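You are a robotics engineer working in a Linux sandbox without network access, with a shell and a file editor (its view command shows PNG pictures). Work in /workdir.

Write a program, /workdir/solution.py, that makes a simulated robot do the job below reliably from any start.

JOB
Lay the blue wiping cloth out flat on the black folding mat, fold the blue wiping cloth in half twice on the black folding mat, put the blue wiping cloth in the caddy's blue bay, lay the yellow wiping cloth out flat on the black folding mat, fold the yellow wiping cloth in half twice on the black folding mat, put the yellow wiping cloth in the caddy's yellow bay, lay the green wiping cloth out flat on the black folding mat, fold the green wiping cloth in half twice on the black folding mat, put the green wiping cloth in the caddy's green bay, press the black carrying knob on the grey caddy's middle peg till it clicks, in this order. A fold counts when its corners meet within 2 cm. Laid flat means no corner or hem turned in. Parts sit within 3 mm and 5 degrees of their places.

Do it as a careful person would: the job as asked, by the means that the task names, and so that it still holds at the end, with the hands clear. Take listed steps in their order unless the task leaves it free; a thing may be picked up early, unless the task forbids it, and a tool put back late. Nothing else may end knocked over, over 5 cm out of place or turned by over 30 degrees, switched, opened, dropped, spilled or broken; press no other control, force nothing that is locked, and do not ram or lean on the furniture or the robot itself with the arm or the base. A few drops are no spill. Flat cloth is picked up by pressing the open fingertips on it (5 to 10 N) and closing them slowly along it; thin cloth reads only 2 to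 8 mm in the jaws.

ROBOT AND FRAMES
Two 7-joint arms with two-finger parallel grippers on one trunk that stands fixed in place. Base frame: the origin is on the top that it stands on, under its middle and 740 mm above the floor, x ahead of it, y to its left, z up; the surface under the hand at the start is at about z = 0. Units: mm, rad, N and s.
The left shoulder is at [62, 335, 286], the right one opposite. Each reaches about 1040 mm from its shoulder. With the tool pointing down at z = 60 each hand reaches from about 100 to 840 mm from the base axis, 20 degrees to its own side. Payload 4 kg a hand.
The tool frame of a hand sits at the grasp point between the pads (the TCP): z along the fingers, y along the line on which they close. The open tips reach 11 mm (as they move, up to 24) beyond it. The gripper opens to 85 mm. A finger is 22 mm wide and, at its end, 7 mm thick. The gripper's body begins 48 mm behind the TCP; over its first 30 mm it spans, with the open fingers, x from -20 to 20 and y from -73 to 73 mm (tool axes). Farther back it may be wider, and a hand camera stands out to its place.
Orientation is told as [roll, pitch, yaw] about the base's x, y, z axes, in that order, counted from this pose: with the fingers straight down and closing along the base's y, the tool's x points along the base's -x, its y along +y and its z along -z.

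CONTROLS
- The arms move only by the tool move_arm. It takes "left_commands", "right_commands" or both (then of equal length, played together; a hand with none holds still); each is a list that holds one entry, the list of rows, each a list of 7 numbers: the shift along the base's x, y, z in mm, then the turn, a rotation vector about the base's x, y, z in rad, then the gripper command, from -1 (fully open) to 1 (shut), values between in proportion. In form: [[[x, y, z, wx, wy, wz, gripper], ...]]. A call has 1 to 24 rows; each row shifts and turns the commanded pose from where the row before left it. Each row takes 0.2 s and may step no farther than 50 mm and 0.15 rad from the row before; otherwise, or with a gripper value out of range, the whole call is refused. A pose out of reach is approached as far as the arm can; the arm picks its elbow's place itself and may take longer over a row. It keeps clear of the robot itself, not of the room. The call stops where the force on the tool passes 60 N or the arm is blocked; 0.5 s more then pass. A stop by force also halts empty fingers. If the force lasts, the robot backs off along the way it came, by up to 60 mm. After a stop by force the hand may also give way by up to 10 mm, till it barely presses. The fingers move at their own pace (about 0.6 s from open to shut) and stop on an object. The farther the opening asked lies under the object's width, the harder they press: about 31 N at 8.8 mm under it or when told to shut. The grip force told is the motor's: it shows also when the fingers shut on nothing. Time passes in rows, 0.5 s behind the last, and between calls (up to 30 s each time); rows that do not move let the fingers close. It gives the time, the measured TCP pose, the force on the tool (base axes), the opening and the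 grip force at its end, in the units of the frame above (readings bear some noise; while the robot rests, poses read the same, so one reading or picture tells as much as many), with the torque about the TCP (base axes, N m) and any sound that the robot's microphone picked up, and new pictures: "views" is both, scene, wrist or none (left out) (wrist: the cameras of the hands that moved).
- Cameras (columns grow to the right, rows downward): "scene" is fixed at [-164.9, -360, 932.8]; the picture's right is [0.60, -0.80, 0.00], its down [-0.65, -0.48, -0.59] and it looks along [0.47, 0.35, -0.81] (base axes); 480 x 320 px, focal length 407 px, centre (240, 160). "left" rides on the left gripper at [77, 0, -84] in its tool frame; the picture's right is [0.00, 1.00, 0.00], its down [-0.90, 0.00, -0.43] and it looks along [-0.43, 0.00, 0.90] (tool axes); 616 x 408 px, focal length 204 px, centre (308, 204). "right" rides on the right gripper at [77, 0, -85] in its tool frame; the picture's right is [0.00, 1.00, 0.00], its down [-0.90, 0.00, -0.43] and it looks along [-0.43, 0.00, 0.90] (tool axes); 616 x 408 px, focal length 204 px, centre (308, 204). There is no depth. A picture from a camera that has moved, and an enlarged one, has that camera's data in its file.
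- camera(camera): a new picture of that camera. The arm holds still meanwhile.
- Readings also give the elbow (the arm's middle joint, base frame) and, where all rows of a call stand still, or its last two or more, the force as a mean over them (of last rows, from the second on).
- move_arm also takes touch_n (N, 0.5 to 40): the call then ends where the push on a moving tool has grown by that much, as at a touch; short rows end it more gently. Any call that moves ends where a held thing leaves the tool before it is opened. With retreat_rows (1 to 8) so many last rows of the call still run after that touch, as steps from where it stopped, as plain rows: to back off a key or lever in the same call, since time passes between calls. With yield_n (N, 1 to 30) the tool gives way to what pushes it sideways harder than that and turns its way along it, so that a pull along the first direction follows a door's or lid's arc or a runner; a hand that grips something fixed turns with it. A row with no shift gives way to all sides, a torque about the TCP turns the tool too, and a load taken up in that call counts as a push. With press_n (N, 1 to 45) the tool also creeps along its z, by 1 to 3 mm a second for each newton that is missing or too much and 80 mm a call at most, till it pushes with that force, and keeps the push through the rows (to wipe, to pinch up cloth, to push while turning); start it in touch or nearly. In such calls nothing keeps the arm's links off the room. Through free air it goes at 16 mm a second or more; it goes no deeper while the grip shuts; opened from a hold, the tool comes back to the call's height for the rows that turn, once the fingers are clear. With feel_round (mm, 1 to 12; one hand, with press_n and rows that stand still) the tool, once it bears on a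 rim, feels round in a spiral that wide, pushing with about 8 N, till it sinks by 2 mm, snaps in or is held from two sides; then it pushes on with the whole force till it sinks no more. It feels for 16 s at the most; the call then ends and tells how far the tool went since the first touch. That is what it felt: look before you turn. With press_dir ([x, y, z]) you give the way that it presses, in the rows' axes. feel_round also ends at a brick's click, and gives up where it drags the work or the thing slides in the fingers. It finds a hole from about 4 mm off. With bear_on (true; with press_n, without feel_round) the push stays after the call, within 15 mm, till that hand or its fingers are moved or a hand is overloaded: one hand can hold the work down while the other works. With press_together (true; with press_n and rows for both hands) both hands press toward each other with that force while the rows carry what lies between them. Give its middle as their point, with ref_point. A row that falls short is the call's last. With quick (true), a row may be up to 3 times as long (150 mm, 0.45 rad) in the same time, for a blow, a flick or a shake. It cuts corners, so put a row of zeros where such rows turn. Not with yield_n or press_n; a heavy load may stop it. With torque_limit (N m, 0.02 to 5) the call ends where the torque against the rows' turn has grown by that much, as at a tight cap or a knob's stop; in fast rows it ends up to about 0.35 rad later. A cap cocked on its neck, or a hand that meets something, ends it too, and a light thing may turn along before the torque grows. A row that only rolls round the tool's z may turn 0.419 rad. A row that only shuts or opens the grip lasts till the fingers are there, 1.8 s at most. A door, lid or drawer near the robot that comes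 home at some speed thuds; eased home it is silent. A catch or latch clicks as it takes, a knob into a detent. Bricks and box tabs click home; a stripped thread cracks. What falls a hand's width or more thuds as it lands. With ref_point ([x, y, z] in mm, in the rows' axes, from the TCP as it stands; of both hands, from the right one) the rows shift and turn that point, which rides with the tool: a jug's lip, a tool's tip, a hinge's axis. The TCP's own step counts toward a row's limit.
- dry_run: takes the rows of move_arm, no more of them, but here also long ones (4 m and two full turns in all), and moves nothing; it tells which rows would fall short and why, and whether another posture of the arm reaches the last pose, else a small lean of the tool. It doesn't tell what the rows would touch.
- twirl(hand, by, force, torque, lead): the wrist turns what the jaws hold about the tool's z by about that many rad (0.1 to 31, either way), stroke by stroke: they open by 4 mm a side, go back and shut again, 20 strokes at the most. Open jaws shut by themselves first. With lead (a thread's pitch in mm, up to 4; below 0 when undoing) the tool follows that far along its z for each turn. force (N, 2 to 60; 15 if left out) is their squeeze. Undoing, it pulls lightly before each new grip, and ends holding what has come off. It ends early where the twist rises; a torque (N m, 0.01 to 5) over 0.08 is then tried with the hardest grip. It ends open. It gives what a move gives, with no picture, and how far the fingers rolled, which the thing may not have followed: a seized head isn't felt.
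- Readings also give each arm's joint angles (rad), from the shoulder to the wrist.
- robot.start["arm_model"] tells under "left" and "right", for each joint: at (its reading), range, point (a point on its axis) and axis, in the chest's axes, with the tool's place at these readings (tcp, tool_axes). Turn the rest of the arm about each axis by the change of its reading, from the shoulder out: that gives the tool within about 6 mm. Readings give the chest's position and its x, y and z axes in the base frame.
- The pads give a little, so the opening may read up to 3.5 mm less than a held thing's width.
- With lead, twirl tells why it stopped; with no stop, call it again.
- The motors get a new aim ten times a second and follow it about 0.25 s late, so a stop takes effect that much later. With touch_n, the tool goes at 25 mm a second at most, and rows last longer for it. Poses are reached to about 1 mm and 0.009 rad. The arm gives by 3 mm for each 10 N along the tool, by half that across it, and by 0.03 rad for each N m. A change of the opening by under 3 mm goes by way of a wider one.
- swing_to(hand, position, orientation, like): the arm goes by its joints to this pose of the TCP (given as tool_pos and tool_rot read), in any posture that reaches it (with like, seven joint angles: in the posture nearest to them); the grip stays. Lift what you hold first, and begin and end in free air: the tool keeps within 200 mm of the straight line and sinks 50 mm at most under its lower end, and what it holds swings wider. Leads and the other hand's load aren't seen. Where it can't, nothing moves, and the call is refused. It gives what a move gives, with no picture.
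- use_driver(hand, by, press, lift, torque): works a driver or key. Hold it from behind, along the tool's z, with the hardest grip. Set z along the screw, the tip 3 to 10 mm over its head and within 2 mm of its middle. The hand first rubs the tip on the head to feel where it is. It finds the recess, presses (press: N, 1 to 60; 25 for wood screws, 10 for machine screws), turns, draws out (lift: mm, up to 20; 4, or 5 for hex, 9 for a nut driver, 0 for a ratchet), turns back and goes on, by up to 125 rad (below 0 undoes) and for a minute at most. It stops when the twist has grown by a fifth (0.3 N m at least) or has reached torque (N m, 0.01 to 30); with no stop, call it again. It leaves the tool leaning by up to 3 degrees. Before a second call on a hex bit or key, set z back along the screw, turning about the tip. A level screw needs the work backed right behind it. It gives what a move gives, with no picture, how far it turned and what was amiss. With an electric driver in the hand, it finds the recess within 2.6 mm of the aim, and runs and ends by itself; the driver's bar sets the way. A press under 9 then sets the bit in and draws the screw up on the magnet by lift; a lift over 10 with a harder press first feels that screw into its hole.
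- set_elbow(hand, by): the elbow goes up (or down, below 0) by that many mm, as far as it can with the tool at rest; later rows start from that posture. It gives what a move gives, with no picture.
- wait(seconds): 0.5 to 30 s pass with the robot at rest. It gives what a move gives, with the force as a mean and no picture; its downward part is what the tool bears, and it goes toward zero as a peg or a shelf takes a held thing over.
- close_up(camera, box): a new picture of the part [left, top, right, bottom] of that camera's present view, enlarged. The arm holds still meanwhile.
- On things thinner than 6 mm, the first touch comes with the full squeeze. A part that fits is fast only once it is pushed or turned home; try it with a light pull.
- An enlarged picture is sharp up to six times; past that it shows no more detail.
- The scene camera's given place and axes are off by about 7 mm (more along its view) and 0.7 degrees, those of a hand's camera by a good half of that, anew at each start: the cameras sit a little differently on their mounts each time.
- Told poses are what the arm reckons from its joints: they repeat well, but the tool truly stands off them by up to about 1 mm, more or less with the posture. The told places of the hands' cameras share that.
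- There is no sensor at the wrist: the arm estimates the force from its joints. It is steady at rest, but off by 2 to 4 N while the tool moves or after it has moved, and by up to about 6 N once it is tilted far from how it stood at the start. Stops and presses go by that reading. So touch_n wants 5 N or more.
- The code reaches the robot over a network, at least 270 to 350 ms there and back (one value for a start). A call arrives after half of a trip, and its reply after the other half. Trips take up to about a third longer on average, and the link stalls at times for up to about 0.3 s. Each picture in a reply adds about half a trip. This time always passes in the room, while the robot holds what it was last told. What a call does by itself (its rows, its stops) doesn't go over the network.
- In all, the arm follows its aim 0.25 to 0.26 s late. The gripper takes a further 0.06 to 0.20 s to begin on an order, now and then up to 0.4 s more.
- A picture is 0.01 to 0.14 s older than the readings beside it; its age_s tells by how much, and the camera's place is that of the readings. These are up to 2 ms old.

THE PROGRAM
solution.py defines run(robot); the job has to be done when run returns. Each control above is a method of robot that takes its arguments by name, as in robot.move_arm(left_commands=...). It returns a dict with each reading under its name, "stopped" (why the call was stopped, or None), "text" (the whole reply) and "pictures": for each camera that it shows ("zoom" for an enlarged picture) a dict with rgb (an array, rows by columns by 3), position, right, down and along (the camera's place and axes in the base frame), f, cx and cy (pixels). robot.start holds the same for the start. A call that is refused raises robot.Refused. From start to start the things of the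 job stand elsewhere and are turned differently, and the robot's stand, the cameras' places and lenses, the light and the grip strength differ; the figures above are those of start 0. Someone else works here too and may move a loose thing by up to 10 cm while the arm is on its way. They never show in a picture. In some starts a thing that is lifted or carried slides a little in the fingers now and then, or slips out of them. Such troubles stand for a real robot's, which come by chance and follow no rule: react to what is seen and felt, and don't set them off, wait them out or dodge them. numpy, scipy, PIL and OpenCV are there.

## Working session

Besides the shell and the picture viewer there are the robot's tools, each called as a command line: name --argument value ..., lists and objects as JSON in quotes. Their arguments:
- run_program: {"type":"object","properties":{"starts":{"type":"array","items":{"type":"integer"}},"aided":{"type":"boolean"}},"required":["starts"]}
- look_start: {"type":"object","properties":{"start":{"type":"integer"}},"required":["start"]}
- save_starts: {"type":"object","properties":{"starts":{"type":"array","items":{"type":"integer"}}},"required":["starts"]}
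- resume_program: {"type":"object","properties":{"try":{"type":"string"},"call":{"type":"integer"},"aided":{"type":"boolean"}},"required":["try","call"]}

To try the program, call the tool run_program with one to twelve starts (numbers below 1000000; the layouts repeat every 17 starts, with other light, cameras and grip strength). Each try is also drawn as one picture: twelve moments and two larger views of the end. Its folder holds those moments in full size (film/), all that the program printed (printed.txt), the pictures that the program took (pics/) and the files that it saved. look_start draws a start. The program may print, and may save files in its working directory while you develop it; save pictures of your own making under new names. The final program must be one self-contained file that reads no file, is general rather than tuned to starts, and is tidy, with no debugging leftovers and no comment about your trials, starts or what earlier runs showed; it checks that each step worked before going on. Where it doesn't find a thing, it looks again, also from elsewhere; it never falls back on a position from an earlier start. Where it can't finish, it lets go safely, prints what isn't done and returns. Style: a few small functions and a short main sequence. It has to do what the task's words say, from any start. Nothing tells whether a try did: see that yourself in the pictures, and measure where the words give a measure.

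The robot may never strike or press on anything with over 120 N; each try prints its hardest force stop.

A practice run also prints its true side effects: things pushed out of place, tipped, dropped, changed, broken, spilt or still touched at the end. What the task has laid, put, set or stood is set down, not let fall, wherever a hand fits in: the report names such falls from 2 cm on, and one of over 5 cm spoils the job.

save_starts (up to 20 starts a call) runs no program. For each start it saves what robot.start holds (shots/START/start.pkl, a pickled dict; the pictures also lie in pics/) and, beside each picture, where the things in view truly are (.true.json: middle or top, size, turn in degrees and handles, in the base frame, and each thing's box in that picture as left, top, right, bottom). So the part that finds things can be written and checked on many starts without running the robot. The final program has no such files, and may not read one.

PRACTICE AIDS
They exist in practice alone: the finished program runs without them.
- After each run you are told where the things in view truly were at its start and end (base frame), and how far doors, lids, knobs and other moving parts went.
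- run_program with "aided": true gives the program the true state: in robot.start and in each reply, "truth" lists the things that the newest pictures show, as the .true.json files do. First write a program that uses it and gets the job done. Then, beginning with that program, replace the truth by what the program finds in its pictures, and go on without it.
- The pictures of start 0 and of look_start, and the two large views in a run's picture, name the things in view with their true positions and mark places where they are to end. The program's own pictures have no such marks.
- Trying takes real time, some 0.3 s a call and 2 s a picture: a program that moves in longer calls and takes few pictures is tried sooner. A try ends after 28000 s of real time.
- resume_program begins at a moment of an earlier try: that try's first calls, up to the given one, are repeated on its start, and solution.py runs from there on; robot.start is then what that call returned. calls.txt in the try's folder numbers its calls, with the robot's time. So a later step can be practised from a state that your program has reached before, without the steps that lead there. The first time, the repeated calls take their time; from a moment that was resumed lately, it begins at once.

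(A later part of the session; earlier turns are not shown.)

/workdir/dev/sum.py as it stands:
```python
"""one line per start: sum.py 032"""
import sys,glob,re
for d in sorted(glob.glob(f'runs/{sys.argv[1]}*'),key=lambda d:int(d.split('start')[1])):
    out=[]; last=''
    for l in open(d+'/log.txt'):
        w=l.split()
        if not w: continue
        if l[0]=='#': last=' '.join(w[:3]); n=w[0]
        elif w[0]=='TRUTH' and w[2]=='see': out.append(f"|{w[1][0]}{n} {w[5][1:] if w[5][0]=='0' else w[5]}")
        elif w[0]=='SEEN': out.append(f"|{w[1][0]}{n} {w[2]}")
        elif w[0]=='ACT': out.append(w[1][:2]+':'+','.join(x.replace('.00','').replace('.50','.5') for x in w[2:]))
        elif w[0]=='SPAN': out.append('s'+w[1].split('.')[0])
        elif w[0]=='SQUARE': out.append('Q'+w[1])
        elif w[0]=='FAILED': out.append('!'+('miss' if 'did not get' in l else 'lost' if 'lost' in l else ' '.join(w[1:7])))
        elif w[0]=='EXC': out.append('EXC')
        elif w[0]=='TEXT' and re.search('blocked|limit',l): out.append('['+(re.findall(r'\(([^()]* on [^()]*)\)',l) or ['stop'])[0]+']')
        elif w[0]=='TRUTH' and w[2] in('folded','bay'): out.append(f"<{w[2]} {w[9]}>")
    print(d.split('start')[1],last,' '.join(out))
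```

```bash
cd /workdir; cat src/c_look.py src/d_cloth.py
```

```text
# ---------------------------------------------------------------- looking about

def look(hands, hand, centre, radius, level=0.0, height=306.0, turned=None, aside=0.0):
    """A picture from nearly straight above a place."""
    yaw = SIGN[hand] * (QUARTER * turned if turned else np.clip(SIGN[hand] * hands.aim[hand][3], 0.9, 4.75))
    place = centre + heading(yaw) * (77 - 0.3 * radius) + aside * X
    hands.travel(hand, np.minimum(place, (600, 410)), height, yaw)
    return hands.picture(hand, np.r_[centre, level], radius)


def search(what, places, find):
    """Looks at one place after the other till the thing is found."""
    for place in places:
        found = find(np.array(place, float))
        if found is not None:
            return found
    raise Failed(f"{what} was not found")


def around(centre, reach):
    return [centre + reach * way for way in (0, X, -X, -Y, 0.3 * Y)]


def park(hands, hand):
    """Takes an empty hand up and to its own side of the work."""
    place, shoulder = np.array([420.0, 200.0 if hand == "left" else -400.0]), SHOULDER[hand][:2]
    if hands.aim[hand][2] < 100:
        hands.move({hand: [hands.to(hand, z=110)]})
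    if length(hands.place("left") - hands.place("right")) < 190:
        hands.move({hand: [hands.to(hand, hands.place(hand) + 130 * SIGN[hand] * Y)]})
    if SIGN[hand] * (place - hands.place(hand))[1] > 1:
        yaw = hands.aim[hand][3] + bearing(place - shoulder) - bearing(hands.place(hand) - shoulder)
        hands.travel(hand, place, 200, yaw)


def calibrate(hands, hand, centre, radius, level, height, find):
    """Sees one thing from three poses, which tells how the camera sits on the hand."""
    terms, places = [], []
    for turned, aside in ((3, 0), (1, 0.35 * height), (1, -0.35 * height)):
        picture = look(hands, hand, centre, radius, level, height, turned, aside)
        found, eye = find(picture), picture["position"]
        if found is None:
            return None
        slope = (found - eye[:2]) / (eye[2] - level)
        terms.append(np.c_[np.eye(2), np.c_[np.eye(2), slope] @ attitude(hands.measured(hand)).as_matrix()])
        places.append(found)
    solution = np.linalg.lstsq(np.vstack(terms), np.concatenate(places), rcond=None)[0]
    dbg('CALIB', hand, np.round(solution, 1).tolist().__str__())  #D
    if length(solution[2:]) > 30:
        return None
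    hands.camera_error[hand][0] += solution[2:]
    return solution[:2]


def calibrate_near(hands, hand, mat):
    """Sees a corner of the mat from near by, where a camera that sits askew errs otherwise than from afar."""
    corner = mat.centre + mat.size / 2 @ mat.axes
    plan = Plan(look(hands, hand, corner, 22, 2, 80, 1), corner, 22, z=2)
    for ring in plan.outlines(plan.dark(), 100)[:1]:
        miss = ring.max(0) - corner
        dbg('NEAR', miss, corner)  #D
        if length(miss) < 10:
            hands.camera_error[hand][1] += attitude(hands.measured(hand)).inv().apply([*miss, 0])


class Bench:
    """Where the mat and the caddy stand."""

    def __init__(self, hands):
        self.hands, self.knob, self.stowed = hands, None, []
        hands.swing("left", np.array([420.0, 220.0]), 280, QUARTER)
        hands.swing("right", np.array([400.0, -200.0]), 306, -QUARTER)
        tag('mat')  #D
        rough = search("the mat", around(np.array([340.0, -100.0]), 90), self.see_mat)
        middle = search("the mat's middle", around(rough.centre, 20), lambda place: calibrate(
            hands, "right", place, 220, 2, 306, lambda picture: getattr(find_mat(picture, place), "centre", None)))
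        self.mat = search("the mat", around(middle, 20), self.see_mat)
        self.work = self.mat.centre + np.clip([360, -85] - self.mat.centre, -12, [25, 10])
        dbg('MAT', self.mat.centre, self.mat.size)  #D
        calibrate_near(hands, "right", self.mat)
        park(hands, "right")
        tag('caddy')  #D
        self.caddy = search("the caddy", around(np.array([360.0, 220.0]), 80), self.see_caddy)
        search("the peg", around(self.caddy, 10), lambda place: calibrate(
            hands, "left", place, 40, WALL, 130, lambda picture: find_peg(picture, place, 40)))

    def straddles(self, place, way):
        """Whether fingers that close across this way would jam the cloth against the mat's edge."""
        return self.mat.holds(place + 28 * across(way)) != self.mat.holds(place - 28 * across(way))

    def see_mat(self, place):
        return find_mat(look(self.hands, "right", place, 240, turned=1), place)

    def see_caddy(self, place):
        """The caddy's middle, which lies between the two bays that are farthest apart."""
        plan = Plan(look(self.hands, "left", place, 240, turned=1), place)
        labels = [find_label(plan, colour) for colour in HUES]
        if None in labels:
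            return None
        pairs = itertools.combinations([label.centre for label in labels], 2)
        middle = np.mean(max(pairs, key=lambda pair: length(pair[0] - pair[1])), axis=0)
        self.bays = {colour: label.axes @ (label.centre - middle) for colour, label in zip(HUES, labels)}
        self.axes = labels[0].axes
        return middle

    def see_bay(self, colour, places, height=306.0):
        """A bay's label, which also tells where the caddy stands by now."""
        label = search(f"the {colour} bay", places, lambda place: find_label(
            Plan(look(self.hands, "left", place, 220, height=height, turned=1), place), colour))
        self.caddy, self.axes = label.centre - self.bays[colour] @ label.axes, label.axes
        return label

    def see_knob(self):
        """The knob, measured from near by; it is looked for from afar unless it still stands where it was."""
        def measure(rough):
            return None if rough is None else find_knob(look(self.hands, "left", rough, 55, 51, 150, 1), rough, 55)

        def find(place):
            taken = [self.caddy + self.bays[colour] @ self.axes for colour in self.stowed]
            return measure(find_knob(look(self.hands, "left", place, 230, turned=1), place, 230, taken))

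        park(self.hands, "right")
        self.knob = measure(self.knob)
        if self.knob is None:
            self.knob = search("the knob", around(self.caddy + 40 * X, 120), find)
        return self.knob

    def see_peg(self):
        self.caddy = search("the peg", around(self.caddy, 70), lambda place: find_peg(
            look(self.hands, "left", place, 50, WALL, 130, 1), place, 50))
        return self.caddy

    def see_cloth(self, colour, place=None, radius=200):
        """The cloth, wherever it lies outside the caddy."""
        def find(place, radius=240, again=True):
            plan = Plan(look(self.hands, "right", place, radius), place, radius + 20)
            outside = abs(plan.points - self.caddy).max(2) > 160
            rings = plan.outlines(plan.coloured(colour) & outside, 1500)
            cloth = Cloth(plan, rings[0]) if rings else None
            return find(cloth.centre, again=False) if cloth and again and not cloth.whole else cloth

        park(self.hands, "left")
        elsewhere = around(self.mat.centre - 280 * Y, 100) + around(self.mat.centre, 100)
        return find(self.work if place is None else place, radius) or search(f"the {colour} cloth", elsewhere, find)


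# ---------------------------------------------------------------- handling cloth

def hover(hands, spots, gap, lean=np.zeros(2)):
    """Brings each hand over its spot (place, yaw); the left turns first and then comes in from its side."""
    for hand in HANDS:
        if hand not in spots or (hand == "left" and len(spots) == 2):
            park(hands, hand)
    for hand in sorted(spots, reverse=True):
        place, yaw = spots[hand]
        if hand == "left" and len(spots) == 2:
            hands.travel(hand, np.array([place[0], max(place[1], spots["right"][0][1] + 260)]), 150, yaw, gap, -lean)
            hands.move({hand: [hands.to(hand, place, 90)]})
        else:
            hands.travel(hand, place, 90, yaw, gap, lean)


def closing_yaw(hand, place, way):
    """The handier of the two yaws at which the fingers close along that way."""
    return min(bearing(across(way)), bearing(-across(way)), key=lambda yaw: abs(wrist_turn(hand, place, yaw) - 2.8))


def knead(hands, which, gaps, z=4.0, drift=np.zeros(2)):
    """Presses the fingertips on what lies under them and takes them slowly through these gaps."""
    steps = [hands.aim[which[0]][6]] * 2
    for gap in gaps + 2 * gaps[-1:]:
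        steps += [*np.linspace(steps[-1], gap, round(abs(gap - steps[-1]) / 7) + 1)[1:], gap]
    heights = z - np.maximum(shortening(np.array(steps)) - min(steps[0], 2), 0)
    hands.move({hand: [hands.to(hand, z=heights[0] + up) for up in (20, 0)] for hand in which}, step=35, least=2)
    hands.move({hand: [hands.to(hand, hands.place(hand) + gap * drift + row % 2 * 1.5 * heading(hands.aim[hand][3]),
                                heights[row], gap=gap) for row, gap in enumerate(steps)] for hand in which}, press_n=7)


def pinch(hands, which, z=4.0):
    knead(hands, which, [0], z)
    if any(5 < hands.opening(hand) < 10 for hand in which):
        dbg('THICK', [hands.opening(h) for h in which], [hands.reading[h + '_finger_force'] for h in which])  #D
        hands.move({hand: [hands.to(hand, hands.place(hand) + row % 2 * 1.5 * heading(hands.aim[hand][3]))
                           for row in range(10)] for hand in which}, press_n=5)
    dbg('PINCHED', [hands.opening(h) for h in which], [hands.reading[h + '_finger_force'] for h in which])  #D
    if not hands.holding(which):
        raise Missed("the fingers did not get the cloth")


def carry(hands, paths, step):
    if not hands.move(paths, step=step) or not hands.holding(paths):
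        dbg('LOST', [hands.opening(h) for h in paths], [hands.reading[h + '_finger_force'] for h in paths])  #D
        raise Missed("a hand lost its hold or was stopped on the way")


def drape(hands, ends, way, course):
    """Lowers what hangs from the hands while drawing it that way, through points (distance to the end, height)."""
    paths = {hand: [hands.to(hand, end - way * back, z) for back, z in course] for hand, end in ends.items()}
    carry(hands, {hand: path[:1] for hand, path in paths.items()}, 22)
    tr('up')  #D
    carry(hands, {hand: path[1:] for hand, path in paths.items()}, 20)


def let_go(hands, which, gap=44):
    """Opens the fingers and takes them up."""
    paths = {hand: [hands.to(hand, z=hands.aim[hand][2] + up, gap=gap) for up in (2, 30, 100)] for hand in which}
    if not hands.move(paths, least=3):
        hands.move({hand: path[1:] for hand, path in paths.items()}, least=3)


def set_down(hands):
    """After a step went wrong: lowers whatever is still held and lets go of it."""
    busy = [hand for hand in HANDS if hands.aim[hand][6] < 1]
    high = [hand for hand in busy if hands.aim[hand][2] > 25]
    if any(hands.holding([hand]) for hand in high):
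        hands.move({hand: [hands.to(hand, z=min(70, hands.aim[hand][2]))] for hand in high}, step=30)
        hands.move({hand: [hands.to(hand, z=20)] for hand in high}, step=5, touch_n=8)
    if busy:
        let_go(hands, busy)


# ---------------------------------------------------------------- laying out flat

def clearance(poses):
    """The room between two upright hands, each given as (x, y, yaw)."""
    discs = np.array([[0, 0, 55], [0, 52, 18], [0, -52, 18], [-82, 0, 22]])
    a, b = (pose[:2] + discs[:, :2] @ [heading(pose[2]), across(heading(pose[2]))] for pose in poses)
    return (length(a[:, None] - b) - discs[:, 2:] - discs[:, 2]).min()


def plan_lift(bench, grips, way):
    """For an edge in each hand: the cost and the courses that bring the hands side by side, ready to draw that way."""
    spots = {hand: grip[0] for hand, grip in grips.items()}
    chord, middle = spots["left"] - spots["right"], (spots["left"] + spots["right"]) / 2
    turn = np.arctan2(chord[0], chord[1])
    if abs(turn) > 1.85 or any(length(spots[hand] - SHOULDER[hand][:2]) > 700 for hand in HANDS):
        return None
    parts = np.linspace(0, 1, 5)
    middles = np.linspace(middle, bench.work - 60 * way, 5)
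    halves = heading(bearing(chord) + parts * turn).T * length(chord) / 2
    options = {hand: [] for hand in HANDS}
    for hand, skew, flip in itertools.product(HANDS, (0, 0.3, -0.3, 0.6, -0.6), (0, np.pi)):
        edge, places = bearing(grips[hand][1]), middles + SIGN[hand] * halves
        untwist = (bearing(across(way)) - edge - turn + np.pi) % (2 * np.pi) - np.pi
        yaws = wrist_yaw(hand, spots[hand], edge + skew + flip) + parts * (turn + np.clip(untwist, -1, 1))
        visited = np.r_[places, [places[-1] - 180 * way, places[-1] + 160 * way]] - SHOULDER[hand][:2]
        wrist = SIGN[hand] * (np.r_[yaws, yaws[-1], yaws[-1]] - bearing(visited.T))
        lean = within_reach(hand, np.r_[spots[hand], 0, 0, 0, 0, 0])[4:6]
        tilt = abs(cross(heading(yaws[0]), lean))
        if abs(wrist - np.pi).max() < np.pi - 0.3 and tilt < 0.12 and length(lean) < 0.4:
            options[hand].append((abs(skew) + 6 * tilt + 0.05 * abs(wrist[0] - 2.2), np.c_[places, yaws]))
    pairs = sorted(itertools.product(*options.values()), key=lambda pair: pair[0][0] + pair[1][0])
    for (cost_left, left), (cost_right, right) in pairs:
        if min(map(clearance, zip(left, right))) > 14:
            return cost_left + cost_right + 0.3 * abs(turn), way, {"left": left, "right": right}
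    return None


def likely_hems(cloth):
    """Stretches of the outline, as (promise, first point, last point), that may be one hem of the cloth."""
    count = len(cloth.ring)
    for first, last in itertools.permutations(cloth.corners, 2):
        distance, arc = length(first.point - last.point), (last.index - first.index) % count
        full = np.interp(distance, (152, 215, 236), (0, 0.45, 1))
        fits = 0.03 if distance > SIDE + 12 else 0.2 + 1.8 * min(1, distance / arc) ** 14 * full
        if 140 < arc < 0.55 * count:
            yield (first.trust + 0.05) * (last.trust + 0.05) * fits, first.index + 21, first.index + arc - 21
    for corner, arc in itertools.product(cloth.corners, (150, -150, 175, -175, 200, -200)):
        straight = length(cloth.ring[(corner.index + arc) % count] - corner.point) / abs(arc)
        promise = (corner.trust + 0.05) * 0.35 * min(straight, 1) ** 6 * np.sqrt(abs(arc) / 200)
        yield promise, *sorted((corner.index + 21 * np.sign(arc), corner.index + arc))


def choose_lift(bench, cloth, held_last, chance):
    """The most promising lift that the hands can do, as (way, courses, length between the hands if it shows)."""
    best, least = None, 0.015 if cloth.spread < 0.42 and len(held_last) != 1 else 0.0005
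    for promise, first, last in sorted(likely_hems(cloth), reverse=True):
        grips = cloth.grip(first), cloth.grip(last)
        promise *= (1, 0.6, 0.05 if cloth.spread < 0.85 else 0.3)[sum(any(length(place - old) < 55 for old in held_last) for place, _ in grips)]
        span = length(grips[0][0] - grips[1][0])
        shortened = cloth.box.filled > 0.85 and span < cloth.box.size.max() - 72
        promise *= 0.2 ** (shortened + sum(bench.straddles(*grip) for grip in grips))
        if promise < least or min(abs(place - bench.caddy).max() for place, _ in grips) < 205:
            continue
        for order, way in ((grips, -X), (grips[::-1], X)):
            lift = plan_lift(bench, dict(zip(HANDS, order)), way)
            worth = lift and promise * np.exp(-0.4 * lift[0]) * chance.uniform(0.7, 1)
            if lift and worth > least:
                best, least = (way, lift[2], span if span > max(190, 0.95 * (last - first)) else None), worth
                note = promise, lift[0], grips[0][0], grips[1][0], span, last - first  #D
    if best: dbg('PAIR', *note)  #D
    return best


def shake(hands):
    swings = (50, -50, 50, -50, 50, -50, 50, -50, -50, 50, 50, 0, 0, 0, 0, 0)
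    carry(hands, {hand: [hands.to(hand, hands.place(hand) + swing * X) for swing in swings] for hand in HANDS}, 125)


def hang_and_lay(hands, bench, way, courses, span):
    """Lifts the cloth that both hands hold by an edge, lays it out and tells where it let go.

    The lower hem lands beside the mat, whose edge then catches and opens whatever is tucked under."""
    carry(hands, {hand: [hands.to(hand, pose[:2], z, pose[2]) for pose, z in zip(course, (110, 200, 250, 275, 285))]
                  for hand, course in courses.items()}, 35)
    if span is None:
        hands.move({hand: [hands.to(hand, bench.work - 60 * way + SIGN[hand] * 135 * Y)] for hand in HANDS},
                   step=4, touch_n=5)
        span = length(hands.place("left") - hands.place("right")) - 6
    dbg('SPAN', span, way); tr('up')  #D
    if span > 260 and hands.holding(["right"]):
        let_go(hands, ["left"])
        park(hands, "left")
        return trail(hands, bench)
    shake(hands)
    landing = (bench.mat.centre - bench.work) @ way - bench.mat.size[0] / 2 - 50
    for course in ([(landing, 245), (landing, 200)],
                   [(landing + 65, 150), (landing + 135, 90), (landing + 185, 52), (65, 35), (100, 10)]):
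        carry(hands, {hand: [hands.to(hand, bench.work + ahead * way + SIGN[hand] * span / 2 * Y, z)
                             for ahead, z in course] for hand in HANDS}, 22)
    let_go(hands, HANDS)
    return [hands.place(hand) for hand in HANDS]


def lift_and_lay(hands, bench, way, courses, span):
    """Lays the cloth anew by two points; if one slips, the other hand draws it out rather than leave a heap."""
    hover(hands, {hand: (course[0, :2], course[0, 2]) for hand, course in courses.items()}, 44)
    pinch(hands, HANDS)
    try:
        return hang_and_lay(hands, bench, way, courses, span)
    except Missed:
        back = bench.work - (hands.place("left") + hands.place("right")) / 2
        hands.move({hand: [hands.to(hand, hands.place(hand) + back + 100 * np.sign(back[0]) * X, 25)]
                    for hand in HANDS if hands.aim[hand][6] < 1}, step=22)
        raise


def trail(hands, bench):
    """Lets the cloth hang from the right hand and draws it out slantwise over the mat."""
    way = unit(Y - X)
    end, place = bench.work + 135 * way, hands.place("right")
    turn = np.clip(wrist_turn("right", place, hands.aim["right"][3]), 1.2, 5)
    carry(hands, {"right": [hands.to("right", z=max(200, hands.aim["right"][2])),
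                            hands.to("right", end - 310 * way, 350, 0.5 - turn)]}, 35)
    drape(hands, {"right": end}, way, [(313, 308), (263, 284), (110, 199), (33, 101), (0, 8)])
    let_go(hands, ["right"])
    return [end]


def draw_onto_mat(hands, bench, cloth, chance):
    """Takes the cloth by one corner; slides it onto the mat, or lays it anew if it is there already."""
    toward = np.zeros(2) if bench.mat.holds(cloth.centre, -20) else unit(bench.work - cloth.centre)

    def promise(choice):
        place, way = cloth.grip(choice[1])
        lean = within_reach("right", np.r_[place, 0, 0, 0, 0, 0])[4:6]
        awkward = (6 * abs(cross(way, lean)) + length(lean) + bench.straddles(place, way)
                   + 3 * (abs(place - bench.caddy).max() < 205))
        return choice[0] + (place - cloth.centre) @ toward / 150 - awkward + chance.uniform(0, 0.3)

    choices = [(corner.trust, corner.index + side) for corner in cloth.corners for side in (21, -21)]
    place, way = cloth.grip(max(choices + [(0.1, index) for index in range(0, len(cloth.ring), 30)], key=promise)[1])
    hover(hands, {"right": (place, closing_yaw("right", place, across(way)))}, 44)
    pinch(hands, ["right"], 3)
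    if not toward.any():
        return trail(hands, bench)
    end = bench.work + 105 * toward
    yaw = np.clip(hands.aim["right"][3], -5, -0.3)
    carry(hands, {"right": [hands.to("right", place + 20 * toward, 60), hands.to("right", end - 20 * toward, 60, yaw),
                            hands.to("right", end, 12, yaw)]}, 25)
    let_go(hands, ["right"])
    return [end]


def smooth(hands, bench, corners, goals):
    """Presses on the tips of two opposite corners with the shut fingers and strokes them to their places."""
    def on_mat(corner):
        places = corner.front + np.arange(11, 120)[:, None] * corner.inward
        return places[bench.mat.holds(places, -3).argmax()]

    pairs = dict(zip(HANDS, sorted(zip(corners, goals), key=lambda pair: -pair[1][1])))
    hover(hands, {hand: (on_mat(corner), SIGN[hand] * QUARTER) for hand, (corner, _) in pairs.items()}, 0)
    hands.move({hand: [hands.to(hand, z=25), hands.to(hand, z=5)] for hand in HANDS}, step=35, least=2)
    hands.move({hand: [hands.to(hand), hands.to(hand, hands.place(hand) + goal - corner.ideal - corner.inward)]
                for hand, (corner, goal) in pairs.items()}, step=8, least=3, press_n=6)
    hands.move({hand: [hands.to(hand, z=110)] for hand in HANDS})


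def iron(hands, bench, cure, fold, inward, depth=0.0):
    """Opens what is turned in or pleated at a point of the outline, and presses its crease flat.

    A flap on top is swept out by one finger while the other pins the cloth. A small one underneath is scooped up,
    and stays behind when the fingers open again. A pleat is spread along the hem."""
    hand = "left" if fold[1] > bench.work[1] + 60 else "right"
    yaw = closing_yaw(hand, fold, across(inward) if cure == "spread" else inward)
    if cure == "swept":
        hover(hands, {hand: (fold + (depth + 20) * inward, yaw)}, 0, -0.05 * inward)
        knead(hands, [hand], 12 * [depth + 19] + [min(2 * depth + 28, 80)], drift=-inward / 2)
    elif cure == "scooped":
        hover(hands, {hand: (fold + inward, yaw)}, 32)
        knead(hands, [hand], [8, 36])
    else:
        hover(hands, {hand: (fold + 8 * inward, yaw)}, 12)
        knead(hands, [hand], [56])
    hands.move({hand: [hands.to(hand, z=30)] + [hands.to(hand, fold, z, gap=0) for z in (30, 30, 9, 2, 2, 60)]},
               least=2)


class Square:
    """A cloth that lies nearly open: its corners, matched to their places on the mat."""

    def __init__(self, bench, cloth, corners):
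        self.goals = bench.work + SIDE / 2 * np.array([[1, 1], [-1, 1], [-1, -1], [1, -1]]) @ bench.mat.axes
        self.corners = min((corners[k:] + corners[:k] for k in range(4)),
                           key=lambda order: length([corner.ideal for corner in order] - self.goals).sum())
        self.points = points = np.array([corner.ideal for corner in self.corners])
        self.dent = cloth.dent(corners)
        sides, diagonals = length(points - np.roll(points, 1, 0)), length(points[:2] - points[2:])
        self.misses = length(points - self.goals).reshape(2, 2).sum(0) - diagonals
        self.placed = (sides.min() > SIDE - 11 and diagonals.min() > 1.414 * SIDE - 10 and abs(cloth.box.angle) < 0.15
                       and np.ptp(diagonals) < 16
                       and bench.mat.holds(cloth.ring, -4).all() and all(corner.sharp for corner in corners))
        self.flat = self.placed and cloth.spread > 0.96 and self.dent[0] < 6
        dbg('SQUARE', sum(c.sharp for c in corners), sides, diagonals, length(points - self.goals), cloth.spread, cloth.creases[:, 2].max(), 'dent', self.dent[0], [c.feat for c in self.corners])  #D

    def untucked(self, cloth, held):
        """Whether nothing seems to lie underneath, where pressing would crease it, after a lay by these points."""
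        def clean(hem, slack):
            corners = [self.corners[slot] for slot in hem]
            return (length(corners[0].ideal - corners[1].ideal) > SIDE - slack
                    and all(corner.sharp or cloth.shows_flap(corner) for corner in corners))

        order = np.argsort(length(self.points - np.mean(held, axis=0)))
        return cloth.spread > 0.88 and clean(order[2:], 11) and (clean(order[:2], 16) or length(held[0] - held[-1]) > 187)


def touch_up(hands, bench, cloth, square, done, chance):
    """Does the next thing that a nearly open cloth needs, if any is left; done lists what it has had so far."""
    blunt = [slot for slot, corner in enumerate(square.corners) if not corner.sharp]
    deeds, (depth, dent, inward) = [deed for deed, _ in done], square.dent
    if depth > 5.5 and cloth.spread > 0.96 and deeds[-1:] == ["smoothed"] and "spread" not in deeds:
        done.append(("spread", []))
        dbg('ACT spread', int(depth), cloth.roughness(dent, 25))  #D
        iron(hands, bench, "spread", dent, inward)
        return True
    for slot in blunt:
        corner, had = square.corners[slot], [deed for deed, slots in done if slot in slots]
        shows = cloth.shows_flap(corner)
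        if had[-1:] == ["smoothed"] or (not had and shows and corner.missing > 12):
            cures = ["swept", "scooped"] if shows or chance.random() < 0.2 else ["scooped", "swept"]
            cure = next((cure for cure in cures if cure not in had), None)
            if not cure or (cure == "scooped" and corner.missing > 13):
                return False
            done.append((cure, [slot]))
            dbg('ACT', 'top' if cure == 'swept' else 'under', slot, int(corner.missing), int(shows))  #D
            iron(hands, bench, cure, corner.front, corner.inward, np.clip(corner.missing, 14, 30))
            return True
    if len(done) > 11 or deeds[-3:] == 3 * ["smoothed"]:
        return False
    first = max((0, 1), key=lambda k: square.misses[k] + 25 * (k in blunt or k + 2 in blunt)
                - 200 * (done[-1:] == [("smoothed", [k, k + 2])]))
    done.append(("smoothed", [first, first + 2]))
    dbg('ACT smooth', first)  #D
    smooth(hands, bench, square.corners[first::2], square.goals[first::2])
    return True


def lay_flat(hands, bench, colour, chance):
    """Works on the cloth till it lies flat and square on the mat, and returns its corners."""
    done, held, doubts = [], [], 0
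    for _ in range(V['rounds']):
        tag(colour + '_see', colour)  #D
        cloth = bench.see_cloth(colour)
        corners = cloth.square()
        tr('see'); vary_lay(); tag('')  #D
        square = corners and Square(bench, cloth, corners)
        if square and square.flat:
            return square.points
        try:
            ready = square and (done or not held or square.untucked(cloth, held) or doubts > 1 and cloth.spread > 0.88)
            doubts = 0 if ready else doubts + (cloth.spread > 0.88)
            if ready and touch_up(hands, bench, cloth, square, done, chance):
                continue
            lift = bench.mat.holds(cloth.centre, 10) and choose_lift(bench, cloth, [] if done else held, chance)
            dbg('ACT', *(('lift',) if lift else ('draw',)))  #D
            done = []
            held = lift_and_lay(hands, bench, *lift) if lift else draw_onto_mat(hands, bench, cloth, chance)
        except (Failed, hands.robot.Refused) as trouble:
            dbg('FAILED', trouble)  #D
            set_down(hands)
    raise Failed(f"the {colour} cloth would not lie flat")
```

```bash
cd /workdir; cat src/e_fold.py src/f_knob.py; cat dev/build.sh dev/vars.py dev/full.py dev/s.sh
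```

```text
# ---------------------------------------------------------------- folding and stowing

def see_folded(bench, colour, folds):
    """The cloth after one fold or two, if it has the shape that even folds give."""
    tag(colour + '_fold')  #D
    cloth = bench.see_cloth(colour, radius=160)
    box, size = cloth.box, (SIDE / 2, SIDE + 4 if folds == 1 else SIDE / 2)
    dbg('FOLDED', box.size, box.filled, box.angle, box.centre, cloth.spread * 100); tr('folded'); tag('')  #D
    if (abs(box.size - 5 - size).max() > 9 or box.filled < 0.96 - 0.02 * folds
            or (folds > 1 and cloth.stagger(Y - X) > 15)):
        raise Failed(f"a fold of the {colour} cloth is uneven")
    return cloth


def see_corner(hands, hand, colour, guess, outward):
    """The cloth's corner near a guess, as the hand sees it from where it is."""
    tag('corner')  #D
    plan = Plan(hands.picture(hand, np.r_[guess, 4], 45), guess, 45)
    tag('')  #D
    for ring in plan.outlines(plan.coloured(colour), 200):
        dbg('CORNER', ring[(ring @ outward).argmax()], guess); tr('corner')  #D
        return ring[(ring @ outward).argmax()]
    raise Failed(f"a corner of the {colour} cloth is not where it was")


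def fold_once(hands, corners):
    """Lifts the cloth by both ends of a middle line, so that its halves hang together, and lays it down."""
    left, right = corners[:2].mean(0), corners[2:].mean(0)
    along = unit(left - right)
    dbg('ACT fold 2')  #D
    hover(hands, {"left": (left - 22 * along, bearing(-along)), "right": (right + 22 * along, bearing(-along))}, 44)
    pinch(hands, HANDS)
    carry(hands, {hand: [hands.to(hand, hands.place(hand) + 2 * SIGN[hand] * along, z) for z in (20, 126)]
                  for hand in HANDS}, 15)
    ahead = (FOLD_LINE - corners[:, 0].mean()) * X
    drape(hands, {hand: hands.place(hand) + ahead for hand in HANDS}, -across(along),
          [(215, 120), (155, 101), (110, 87), (63, 65), (23, 36), (0, 10)])
    let_go(hands, HANDS)


def jaw(hands, hand, place, z, lean, gap, yaw=None):
    """The pose of a leaning hand that has the tip of its lower finger there."""
    pose = hands.to(hand, place, z, yaw, lean, gap)
    tips = attitude(pose).apply([[0, side * gap / 2, shortening(gap)] for side in (1, -1)])
    pose[:3] -= tips[tips[:, 2].argmin()]
    return pose


def nip(hands, hand, edge, inward, tilt, misses):
    """Scoops up a folded edge with one finger and shuts the other on it; tilting keeps thick layers from shearing."""
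    low, deeper = max(3.3 - misses, 1.5), 4 * min(misses, 3)
    course = ((-12, 25, 30, 0), (-12, low, 30, 0), (3, low, 30, 0), (3, low, 30, 0), (9, 10, 26, 0.5),
              (12, 11, 22, 1), (14, 10, 0, 1), (14, 10, 0, 1))
    hover(hands, {hand: (edge, closing_yaw(hand, edge, inward))}, 30, 0.3 * inward)
    hands.move({hand: [jaw(hands, hand, edge + (ahead + deeper * (ahead > 0)) * inward, z - part * deeper / 4,
                           (0.3 + part * tilt) * inward, gap) for ahead, z, gap, part in course]}, least=3)
    dbg('GRIP', hands.opening(hand)); tr('grip')  #D
    if not hands.holding([hand]):
        let_go(hands, [hand], 16)
        raise Missed("the fingers did not get the fold")


def pat(hands, hand, places, z, lean):
    """Presses the cloth down at these places with the shut fingers."""
    hands.move({hand: [hands.to(hand, place, z + up, lean=lean, gap=0)
                       for place in places for up in (50, 14, 0, 0, 50)]}, least=2)


def clamp(hands, hand, cloth, colour, side, along, entry, place):
    """Takes all layers of an edge that runs toward the side, where the other hand holds and raises it.

    The lower finger goes in under it, and slides along to its place; both are measured from the free end."""
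    other = HANDS[hand == "left"]
    nipped, corner, lean = hands.place(other), cloth.farthest(-side - along) + 8 * side, 0.75 * along
    carry(hands, {other: [hands.to(other, nipped - 12 * side + 10 * along, 70, lean=-0.6 * side - 0.25 * along)]}, 15)
    hands.travel(hand, corner + 45 * side - 30 * along, 70, bearing(side), 60, lean)
    corner, yaw = see_corner(hands, hand, colour, corner, -side - along), hands.aim[hand][3]
    entry, place = (corner + offset * side + 22 * along for offset in (entry, place))
    hands.move({hand: [jaw(hands, hand, entry - 40 * along, 11, lean, 60, yaw - 0.35 * SIGN[hand])]}, step=20)
    hands.move({hand: [jaw(hands, hand, entry, 11, lean, 60), jaw(hands, hand, place, 11, lean, 60, yaw)]}, step=8)
    hands.move({hand: [jaw(hands, hand, place, 11, lean, gap) for gap in (45, 30, 15, 0, 0)],
                other: [hands.to(other, nipped + (8 - 0.3 * z) * side + 8 * along, z) for z in (55, 42, 30, 20, 15)]},
               least=2)
    let_go(hands, [other], 30)
    hands.move({other: [hands.to(other, nipped + 80 * side + 80 * along, 160, lean=0)]})
    dbg('CLAMP', hands.opening(hand), hands.place(hand)); tr('clamp')  #D
    if not hands.holding([hand]):
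        raise Missed("the fingers did not get round the layers")


def fold_again(hands, bench, colour, misses):
    """Takes the strip's right end over onto its left end, corner on corner."""
    strip = see_folded(bench, colour, 1)
    side, along = strip.box.axes
    nip(hands, "left", strip.nearest(strip.farthest(side - along) + 22 * along + 10 * side), -side, 0, misses)
    clamp(hands, "right", strip, colour, side, along, 56, 24)
    hands.travel("left", np.array([560.0, 280.0]), 200, QUARTER)
    carry(hands, {"right": [hands.to("right", hands.place("right") + ahead * along, z, lean=lean * along) for ahead, z, lean
                            in ((20, 55, 0.75), (72, 85, 0.5), (122, 80, 0.2), (168, 58, -0.2))]}, 15)
    above = hands.to("right", gap=20)
    corner = see_corner(hands, "right", colour, strip.farthest(along - side), along - side)
    end = corner + 33 * side - 18 * along
    carry(hands, {"right": [hands.to("right", end - back * along, z, lean=lean * along)
                            for back, z, lean in ((30, 55, -0.2), (0, 14, -0.5))]}, 15)
    dbg('END', end); tr('end')  #D
    hands.move({"right": [hands.to("right", end + ahead * along, z, gap=20)
                          for ahead, z in ((0, 14), (25, 25), (40, 90))] + [above]}, least=3)
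    overshoot = see_corner(hands, "right", colour, corner, along - side) - corner
    dbg('OVER', overshoot); tr('end')  #D
    if max(overshoot @ along, -overshoot @ side) > 14:
        raise Failed(f"the second fold of the {colour} cloth went too far")
    pat(hands, "right", [end + 12 * along + aside * side for aside in (0, -22)], 7, 0)


def stow(hands, bench, colour, misses):
    """Takes the folded cloth by both its far folds and draws it over a wall into its bay, which keeps the layers taut."""
    label = clear_bay(hands, bench, colour)
    pack = see_folded(bench, colour, 2)
    side, along = pack.box.axes
    way = -label.axes[0] if bench.bays[colour][0] > 0 else label.axes[1]
    if colour == 'blue' and V['minus']: way = -label.axes[0]  #D
    dbg('ACT stow', 'xy'[int(way[1] > .5)])  #D
    hands.travel("left", pack.centre + 100 * side + 240 * along, 150, bearing(-along))
    nip(hands, "right", pack.farthest(side - along), unit(along - side), 0.6, misses)
    clamp(hands, "left", pack, colour, -along, -side, 66, 58)
    carry(hands, {"left": [hands.to("left", hands.place("left") - back * side, z, lean=-lean * side)
                           for back, z, lean in ((25, 60, 0.75), (60, 120, 0.6), (80, 175, 0.4))]}, 15)
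    park(hands, "right")
    middle, beyond = label.centre + 4 * across(way), 112 if bench.bays[colour][1] > 0 else 130
    course = [hands.to("left", middle + ahead * way, z, wrist_yaw("left", middle, bearing(across(way))), lean * way)
              for ahead, z, lean in ((beyond, 175, 0.7), (beyond, 135, 0.7), (80, 124, 0.7), (56, 105, 0.7),
                                     (16, 72, 0.7), (-16, 36, 0.65), (-30, 12, 0.45))]
    carry(hands, {"left": course[:2]}, 20)
    tr('up')  #D
    carry(hands, {"left": course[2:]}, 12)
    let_go(hands, ["left"], 20)
    tr('laid')  #D
    pat(hands, "left", [middle - 48 * way, middle + 54 * way - 50 * across(way)], 11, 0.45 * way)
    check_stowed(hands, colour, label, way - across(way))


def check_stowed(hands, colour, label, outward):
    """The folded cloth must cover the label, lettering and all, and still be square, with its corners together."""
    tag(colour + '_bay')  #D
    plan = Plan(look(hands, "left", label.centre, 130, height=240, turned=1), label.centre, 130, z=10)
    mask = plan.coloured(colour)
    rings, covered = plan.outlines(mask, 5000), mask[label.holds(plan.points, -8)].mean()
    cloth = Cloth(plan, rings[0]) if rings else None
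    tr('bay'); tag('')  #D
    if rings: cloth.stagger(outward); dbg('STOWED', cloth.box.size, cloth.box.filled, cloth.box.centre - label.centre, covered, cloth.roughness(label.centre, 90))  #D
    if not (cloth and covered > 0.97 and label.holds(cloth.ring, 22).all() and cloth.box.size.max() < 143
            and cloth.box.filled > 0.89 and cloth.stagger(outward) < 27):
        raise Failed(f"the {colour} cloth does not lie folded in its bay")


def take_from_caddy(hands, bench, colour, chance):
    """Brings a cloth that lies badly in or on the caddy back to the mat."""
    park(hands, "right")
    for _ in range(5):
        tag(colour + '_back')  #D
        plan = Plan(look(hands, "left", bench.caddy, 200, turned=1), bench.caddy, 170, z=10)
        tag('')  #D
        mask, local = plan.coloured(colour), (plan.points - bench.caddy) @ bench.axes.T
        off_label = abs(local - bench.bays[colour]).max(2)
        strays = mask & (off_label > 68)
        if strays.sum() < 900 and mask[off_label < 52].mean() < 0.93:
            return
        room = np.minimum(cv2.distanceTransform(np.uint8(mask), cv2.DIST_L2, 3), 22) ** 4 * (1 + 4 * strays)
        room = np.float64(room * (abs(abs(local) - 82) < (48, 60)).all(2)).ravel() + 1e-9
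        place = chance.choice(plan.points.reshape(-1, 2), p=room / room.sum())
        try:
            hover(hands, {"left": (place, QUARTER)}, 44)
            hands.move({"left": [hands.to("left", z=5)]}, step=5, touch_n=6)
            pinch(hands, ["left"], hands.aim["left"][2])
            carry(hands, {"left": [hands.to("left", z=290), hands.to("left", bench.work - 100 * X, 290)]}, 30)
            drape(hands, {"left": bench.work + 60 * X}, X, [(213, 188), (76, 115), (0, 20)])
        except Failed:
            pass
        set_down(hands)


def fold_and_stow(hands, bench, colour, corners):
    """Folds the flat cloth and stows it; a step that misses is done again as long as the cloth lies evenly."""
    fold_once(hands, corners)
    for step in (fold_again, stow):
        for misses in range(6):
            try:
                step(hands, bench, colour, misses)
                break
            except Missed as trouble:
                dbg('FAILED', trouble)  #D
                set_down(hands)
        else:
            raise Failed(f"the fingers kept missing the {colour} cloth")


def put_away(hands, bench, colour, chance):
    """Lays one cloth flat, folds it and stows it, beginning anew if a step goes wrong."""
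    for _ in range(V['tries']):
        try:
            corners = lay_flat(hands, bench, colour, chance)
            vary_fold()  #D
            return fold_and_stow(hands, bench, colour, corners)
        except (Failed, hands.robot.Refused) as trouble:
            dbg('FAILED', trouble)  #D
            reason = trouble
            set_down(hands)
            take_from_caddy(hands, bench, colour, chance)
    raise Failed(reason)


# ---------------------------------------------------------------- the knob

def over_knob(hands, place, z, gap):
    """The left hand's pose for a knob at that place; it leans so that the elbow keeps off the room's wall."""
    return hands.to("left", place + 2 * Y, z, QUARTER, 0.27 * Y, gap)


def has_knob(hands):
    return 31 < hands.opening("left") < 39


def pick_knob(hands, bench):
    for _ in range(4):
        tag('knob', 'black carry')  #D
        knob = bench.see_knob()
        dbg('KNOB', knob); tr('knob'); tag('')  #D
        hands.move({"left": [over_knob(hands, knob, z, 56) for z in (100, 62)]})
        if hands.move({"left": [over_knob(hands, knob, 40, 56)]}, step=5, touch_n=10) or hands.aim["left"][2] < 44:
            hands.move({"left": [hands.to("left", gap=0)]}, least=3)
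            hands.move({"left": [hands.to("left", z=110)]}, step=25)
            if has_knob(hands):
                return
        let_go(hands, ["left"], 56)
        bench.knob = None
    raise Failed("the knob could not be picked up")


def lower_knob(hands, place, above, lowest):
    """Brings the knob over a place and down till it bears on something."""
    hands.move({"left": [over_knob(hands, place, z, 0) for z in (110, above)]}, step=25)
    hands.move({"left": [hands.to("left", z=lowest)]}, step=3, touch_n=6)


def stand_knob_aside(hands, bench):
    """Stands the held knob in the bay that has no label."""
    bench.knob = bench.caddy - sum(bench.bays.values()) @ bench.axes
    lower_knob(hands, bench.knob, 55, 36)
    let_go(hands, ["left"], 56)


def clear_bay(hands, bench, colour):
    """Finds a bay, and takes the knob out of it if it stands there."""
    for _ in range(4):
        tag('bay')  #D
        knob = bench.see_knob()
        if abs(bench.axes @ (knob - bench.caddy) - bench.bays[colour]).max() > 82:
            return bench.see_bay(colour, around(bench.caddy - 20 * Y, 70))
        pick_knob(hands, bench)
        stand_knob_aside(hands, bench)
        tag('', colour)  #D
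    raise Failed(f"the knob is in the {colour} bay")


def press_knob_on(hands, bench):
    """Sets the knob on the peg and presses till the click is heard."""
    for _ in range(5):
        pick_knob(hands, bench)
        tag('peg')  #D
        peg = bench.see_peg()
        dbg('PEG', peg); tag('')  #D
        hands.clicked = False
        lower_knob(hands, peg, 100, 72)
        for options in ({"press_n": 25, "feel_round": 6}, {"press_n": 40, "feel_round": 10}):
            if has_knob(hands) and not hands.clicked:
                hands.move({"left": [hands.measured("left")]}, least=3, press_dir=[0, 0, -1], **options)
        tr('felt')  #D
        if hands.clicked:
            return let_go(hands, ["left"], 60)
        hands.move({"left": [hands.to("left", z=110)]}, step=5)
        if has_knob(hands):
            stand_knob_aside(hands, bench)
    raise Failed("the knob did not click onto the peg")


# ---------------------------------------------------------------- the job

def run(robot):
    hands, chance = Hands(robot), np.random.default_rng(0)
    to_do = [f"folding and stowing the {colour} cloth" for colour in HUES] + ["pressing the knob on"]
    try:
        bench = Bench(hands)
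        for colour in V['colours']:
            put_away(hands, bench, colour, chance)
            bench.stowed.append(colour)
            to_do.pop(0)
        press_knob_on(hands, bench)
        dbg('DONE'); tag('final'); look(hands, "left", bench.caddy, 190, turned=1)  #D
    except (Failed, Stuck, robot.Refused) as trouble:
        print(f"Stopped: {trouble}. Not done: {', '.join(to_do)}.")
        with contextlib.suppress(Failed, Stuck, robot.Refused):
            set_down(hands)
#!/bin/bash
cd /workdir; cat src/[a-z]_*.py dev/vars.py $1 dev/proxy.py > solution.py; python3 -m py_compile solution.py && date
python3 /workdir/dev/lint.py

V = dict(colours=['blue', 'yellow', 'green'], rounds=20, tries=1, tmax=1000, minus=0)
def _pick(*a): return a[_RNG.integers(len(a))]
def vary_lay():
    if _ST['t'] > V['tmax']: raise TimeoutError
def vary_fold(): pass
V['tmax']=1500; V['tries']=8
#!/bin/bash
cd /workdir; python3 dev/sum.py $1 | sed -E 's/\|([byg])#([0-9]+) /|/g; s/sm:([01])/s\1/g; s/<folded 2[0-9][0-9]> //g; s/a fold of the [a-z]+ cloth/uneven/g'
```

```bash
cd /workdir; dev/s.sh 102 | cut -c1-1500; grep -n -i "stop" runs/102_start56/log.txt | head -20
```

```text
51 #556 [2842] t=1556.3 |.40 li: s264 |.28 li: s163 |.27 li: s131 |.31 li: s134 |.29 li: s138 |.32 li: s139 |.30 li: s264 |.38 li: s138 |.52 li: s180 |.66 li: s182 |.90 Q2 li: s197 |.88 Q2 li: s163 |.92 Q2 s0 |.96 Q3 sp:6,0.04 |.95 li: s202 |.95 Q3 s1 |.97 Q4 s0 |.97 Q4 fo:2 <folded 5> st:y <bay 8> |.41 dr: |.64 li: s198 |.98 Q4 s0 |.99 Q4 fo:2 <folded 10> st:y <bay 15> |.40 dr: |.59 li: s191 |.92 Q4 s1 |.98 Q4 fo:2 <folded 10> st:x !miss <folded 9> st:x <bay 45>
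52 #523 [2503] t=1454.1 |.39 li: s264 |.39 li: s154 |.43 li: s149 |.46 li: s183 |.90 Q4 s1 |.96 Q4 sp:6,0.05 |.99 Q4 fo:2 <folded 10> st:y <bay 10> |.48 dr: |.72 li: s192 |.94 Q4 s1 |.96 Q4 s0 |.98 Q4 fo:2 <folded 48> !uneven |.26 li: s132 |.31 li: s238 |.57 li: s125 |.91 Q3 li: s203 |.96 li: s199 |.95 Q4 fo:2 <folded 29> st:y <bay 8> |.41 dr: |.64 li: s193 |.93 Q3 s0 |.95 Q4 s1 |1.00 Q4 fo:2 <folded 14> st:x <bay 20>
53 #534 [2623] t=1518.9 |.44 li: s198 |.61 li: s179 |.89 li: s206 |.95 Q3 li: s199 |.92 Q4 s1 |.89 Q3 to:3,-2,1 |.89 Q4 s0 |.99 Q4 fo:2 <folded 13> st:y <bay 12> |.42 dr: |.66 li: s202 |.70 li: s164 |.90 Q4 li: s194 |.96 Q3 s1 |.98 Q4 s0 |.98 Q4 fo:2 <folded 8> st:y <bay 8> !the yellow cloth does not lie |.38 li: s209 |.48 li: s205 |.98 Q3 s1 |.96 Q3 to:1,10,0 |.97 Q4 fo:2 <folded 11> st:y !miss <folded 11> st:y <bay 19> !the yellow cloth does not lie |.44 li: !miss |.41 li: s196 |.51 li: s128 |.83 li: s217 |.94 li: s180 |.90
54 #556 [2771] t=1519.2 |.41 li: s264 |.40 li: s161 |.84 Q4 li: s196 |.95 Q4 s0 |1.00 Q4 fo:2 <folded 8> st:y <bay 18> |.41 dr: |.69 li: s195 |.97 Q2 s1 |1.00 Q4 fo:2 <folded 4> st:y <bay 10> |.29 dr: |.40 li: s264 |.27 li: s130 |.33 li: s214 |.54 li: s199 |.56 li: s122 |.54 li: s213 |.59 li: s202 |.94 Q3 to:1,15,1 |.95 Q4 s1 |.98 Q4 fo:2 <folded 7> st:x <bay 10> !the green cloth does not lie |.39 li: !miss |.38 li: s130 |.35 li: s149 |.34 li: s152 |.49 li: s229 |.43
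55 #487 [2139] t=1292.7 |.40 li: s189 |.89 Q3 s0 |.94 Q3 to:2,14,0 |.94 Q4 s1 |.91 Q4 s0 |.93 Q3 to:1,0,0 |.94 Q3 s1 |.91 Q4 s0 |.92 Q3 un:1,2,0 |.93 Q3 s1 |.92 Q3 li: s201 |.96 Q4 fo:2 <folded 4> st:y <bay 24> |.32 dr: |.55 li: s201 |.94 Q4 s1 |.96 Q4 s0 |.98 Q4 s1 |.97 Q4 li: s206 |.95 Q4 s0 |.98 Q4 fo:2 <folded 5> st:y <bay 12> |.40 dr: |.64 li: s185 |.95 Q4 li: s198 |.97 Q4 s0 |1.00 Q4 fo:2 <folded 4> st:x !miss <folded 5> st:x <bay 5>
56 #573 [2836] t=1522.8 |.42 li: s264 |.32 li: s244 |.22 li: s187 |.24 li: s154 |.38 li: s174 |.60 li: !lost |.47 li: !lost |.29 dr: !lost |.19 dr: !lost |.24 dr: |.45 li: [stop] !a move was stopped: stopped in |.38 li: [stop] !a move was stopped: stopped in |.24 li: s179 |.55 li: !lost |.31 li: !lost |.26 li: !lost |.40 li: !lost |.28 li: !lost |.26 li: !lost |.44 li: !lost !the blue cloth would not lie |.24 li: !lost |.24 dr: !lost |.27 li: !lost |.28 dr: |.22 dr: |.32 li: s199 |.61 li: s131 |.80 Q2 li: s193 |.92 Q4 s1 |.96 Q4 s0 |.94 Q4 s1 |.96 Q4 fo:2 !the second fold of the blue |.28 li: s162 !lost |.25 dr: |.33 li: s189 |.76 Q3 li: s194 |.95 Q2 li: s197 |.92 Q2 li: s199 |.95 Q3 s0 |.96 Q2 to:0,4,0 |.96
57 #528 [3236] t=1535.2 |.32 li: s217 |.79 li: s192 |.95 Q4 s0 |.95 Q4 fo:2 <folded 18> st:y <bay 15> |.43 dr: |.62 li: !lost |.58 li: !lost |.30 dr: |.31 li: s129 |.32 dr: |.38 li: s178 |.61 li: s187 |.85 Q2 li: s192 |.88 li: !lost |.61 li: s163 |.53 li: s199 |.76 li: s157 |.75 li: s181 |.81 li: s183 |.78 li: s185 |.84 Q0 li: s194 |.86 Q1 s1 |.84 Q2 to:2,15,1 |.84 Q2 s0 !the yellow cloth would not lie |.90 Q3 to:2,26,1 |.91 li: s193 |.88 Q0 li: s191 |.77 Q3 li: s150 |.71 Q2 li: s193 |.77 li: s159 |.74 Q2 li: s192 |.80 Q2 li: s190 |.84 Q2 li: s188 |.82
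58 #390 [1881] t=1146.8 |.41 li: s205 |.85 Q3 li: s183 |.94 Q4 s1 |1.00 Q4 fo:2 <folded 11> st:y <bay 8> |.39 dr: |.63 li: s195 |.81 Q4 li: s205 |.95 Q3 s1 |1.00 Q4 sp:7,0.09 |.99 Q4 fo:2 <folded 6> st:y <bay 9> |.39 dr: |.48 li: s173 |.88 Q4 li: s195 |.97 Q4 s0 |.99 Q4 fo:2 <folded 3> st:x !miss <folded 3> st:x <bay 18>
59 #486 [2201] t=1355.1 |.44 li: s136 |.69 li: s139 |.87 li: s197 |.97 li: s203 |.98 li: !miss |.90 Q2 to:2,22,1 |.92 Q3 s0 |.96 Q3 un:0,10,0 |.97 Q3 s0 |.96 Q3 to:0,12,0 |.96 Q4 s1 |.99 Q4 fo:2 <folded 10> st:y <bay 12> |.36 dr: |.43 li: s126 |.53 li: s172 |.83 Q4 li: s197 |.95 Q3 s0 |.96 Q3 sp:9,0.07 |.98 Q4 s1 |1.00 Q4 fo:2 <folded 11> st:y <bay 10> |.41 dr: |.54 li: s201 |.85 Q3 li: s198 |.97 Q4 s0 |.99 Q4 fo:2 <folded 7> st:x <bay 8>
60 #504 [2381] t=1438.7 |.39 li: s130 |.72 li: s196 |.90 Q3 s0 |.96 Q4 sp:9,0.06 |.96 Q4 s0 |.97 Q4 s1 |.96 Q4 s0 |.97 Q4 li: s203 |.96 Q3 s0 |.99 Q3 to:2,13,1 |.99 Q4 fo:2 <folded 7> st:y !miss <folded 7> st:y <bay 10> |.42 dr: |.76 li: !lost |.50 li: s196 |.60 li: s205 |.96 Q4 fo:2 <folded 5> st:y !lost <folded 5> st:y <bay 8> |.42 dr: |.41 li: s196 !lost |.32 dr: |.30 li: s163 |.82 li: s177 |.94 Q3 li: s204 |.96 Q4 s1 |.99 Q4 fo:2 <folded 11> st:x <bay 14>
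61 #563 [2541] t=1534.8 |.41 li: s217 |.78 li: s189 |.92 li: s198 |.95 li: s195 |.90 Q3 s1 |.98 Q3 to:3,14,1 |.97 Q3 s1 |.96 Q3 li: s202 |.98 Q3 to:2,12,1 |.97 Q3 s0 |.99 Q3 li: s208 |.98 Q3 s0 |1.00 Q3 to:2,11,1 |.98 Q3 s0 |.98 Q3 un:2,11,1 |1.00 Q3 s0 |1.00 Q3 li: s205 |.97 Q3 to:1,16,1 |.96 Q3 s1 |.98 Q3 un:1,12,0 !the blue cloth would not lie |.99 Q3 s1 |.99 Q3 un:1,11,0 |.98 Q3 s1 |.99 Q3 to:1,14,0 |.99 Q3 s1 |.98 Q3 li: !lost |.52 li: s209 |.56 li: s206 |.57 li: s239 |.73 li: s184 |.88 Q2 to:2,14,1 |.93 Q2 s1 |.98 Q4 fo:2 <folded 8> st:y <bay 26> !the blue cloth does not lie |.28 li: s128 |.36 li: s154 |.41 li: !lost |.35 dr: |.32 li: s193 |.79 Q3 li: s174 |.91 Q3 li: s190 |.87
65 #407 [1825] t=1148.0 |.40 li: s131 |.74 li: s203 |.90 Q4 li: s189 |.96 Q2 s1 |.96 Q4 s0 |1.00 Q4 fo:2 <folded 6> st:y <bay 8> |.39 dr: |.65 li: s183 |.90 Q2 li: s203 |.97 Q3 s0 |.97 Q4 fo:2 <folded 12> st:y <bay 16> |.41 dr: |.42 li: s125 |.87 Q3 li: s191 |.92 Q3 s1 |.91 Q4 s0 |1.00 Q4 fo:2 <folded 9> st:x <bay 8>
158:   TEXT stopped in row 5 (left hand): the held thing left the tool; the commanded pose is now the measured one
161:   FAILED a hand lost its hold or was stopped on the way
177:   TEXT stopped in row 5 (left hand): the held thing left the tool; the commanded pose is now the measured one
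180:   FAILED a hand lost its hold or was stopped on the way
195:   FAILED a hand lost its hold or was stopped on the way
210:   FAILED a hand lost its hold or was stopped on the way
243:   TEXT stopped in row 6 (left hand): the arm was blocked; the commanded pose is now the measured one
244:   FAILED a move was stopped: stopped in row 6 (left hand): the arm was blocked; the commanded pose is now the measured one
263:   TEXT stopped in row 20 (left hand): the arm was blocked; the commanded pose is now the measured one
264:   FAILED a move was stopped: stopped in row 20 (left hand): the arm was blocked; the commanded pose is now the measured one
309:   TEXT stopped in row 7 (left hand): the held thing left the tool; the commanded pose is now the measured one
312:   FAILED a hand lost its hold or was stopped on the way
330:   TEXT stopped in row 5 (left hand): the held thing left the tool; the commanded pose is now the measured one
333:   FAILED a hand lost its hold or was stopped on the way
351:   FAILED a hand lost its hold or was stopped on the way
371:   TEXT stopped in row 5 (left hand): the held thing left the tool; the commanded pose is now the measured one
374:   FAILED a hand lost its hold or was stopped on the way
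392:   TEXT stopped in row 15 (left hand): the held thing left the tool; the commanded pose is now the measured one
395:   FAILED a hand lost its hold or was stopped on the way
416:   FAILED a hand lost its hold or was stopped on the way
```

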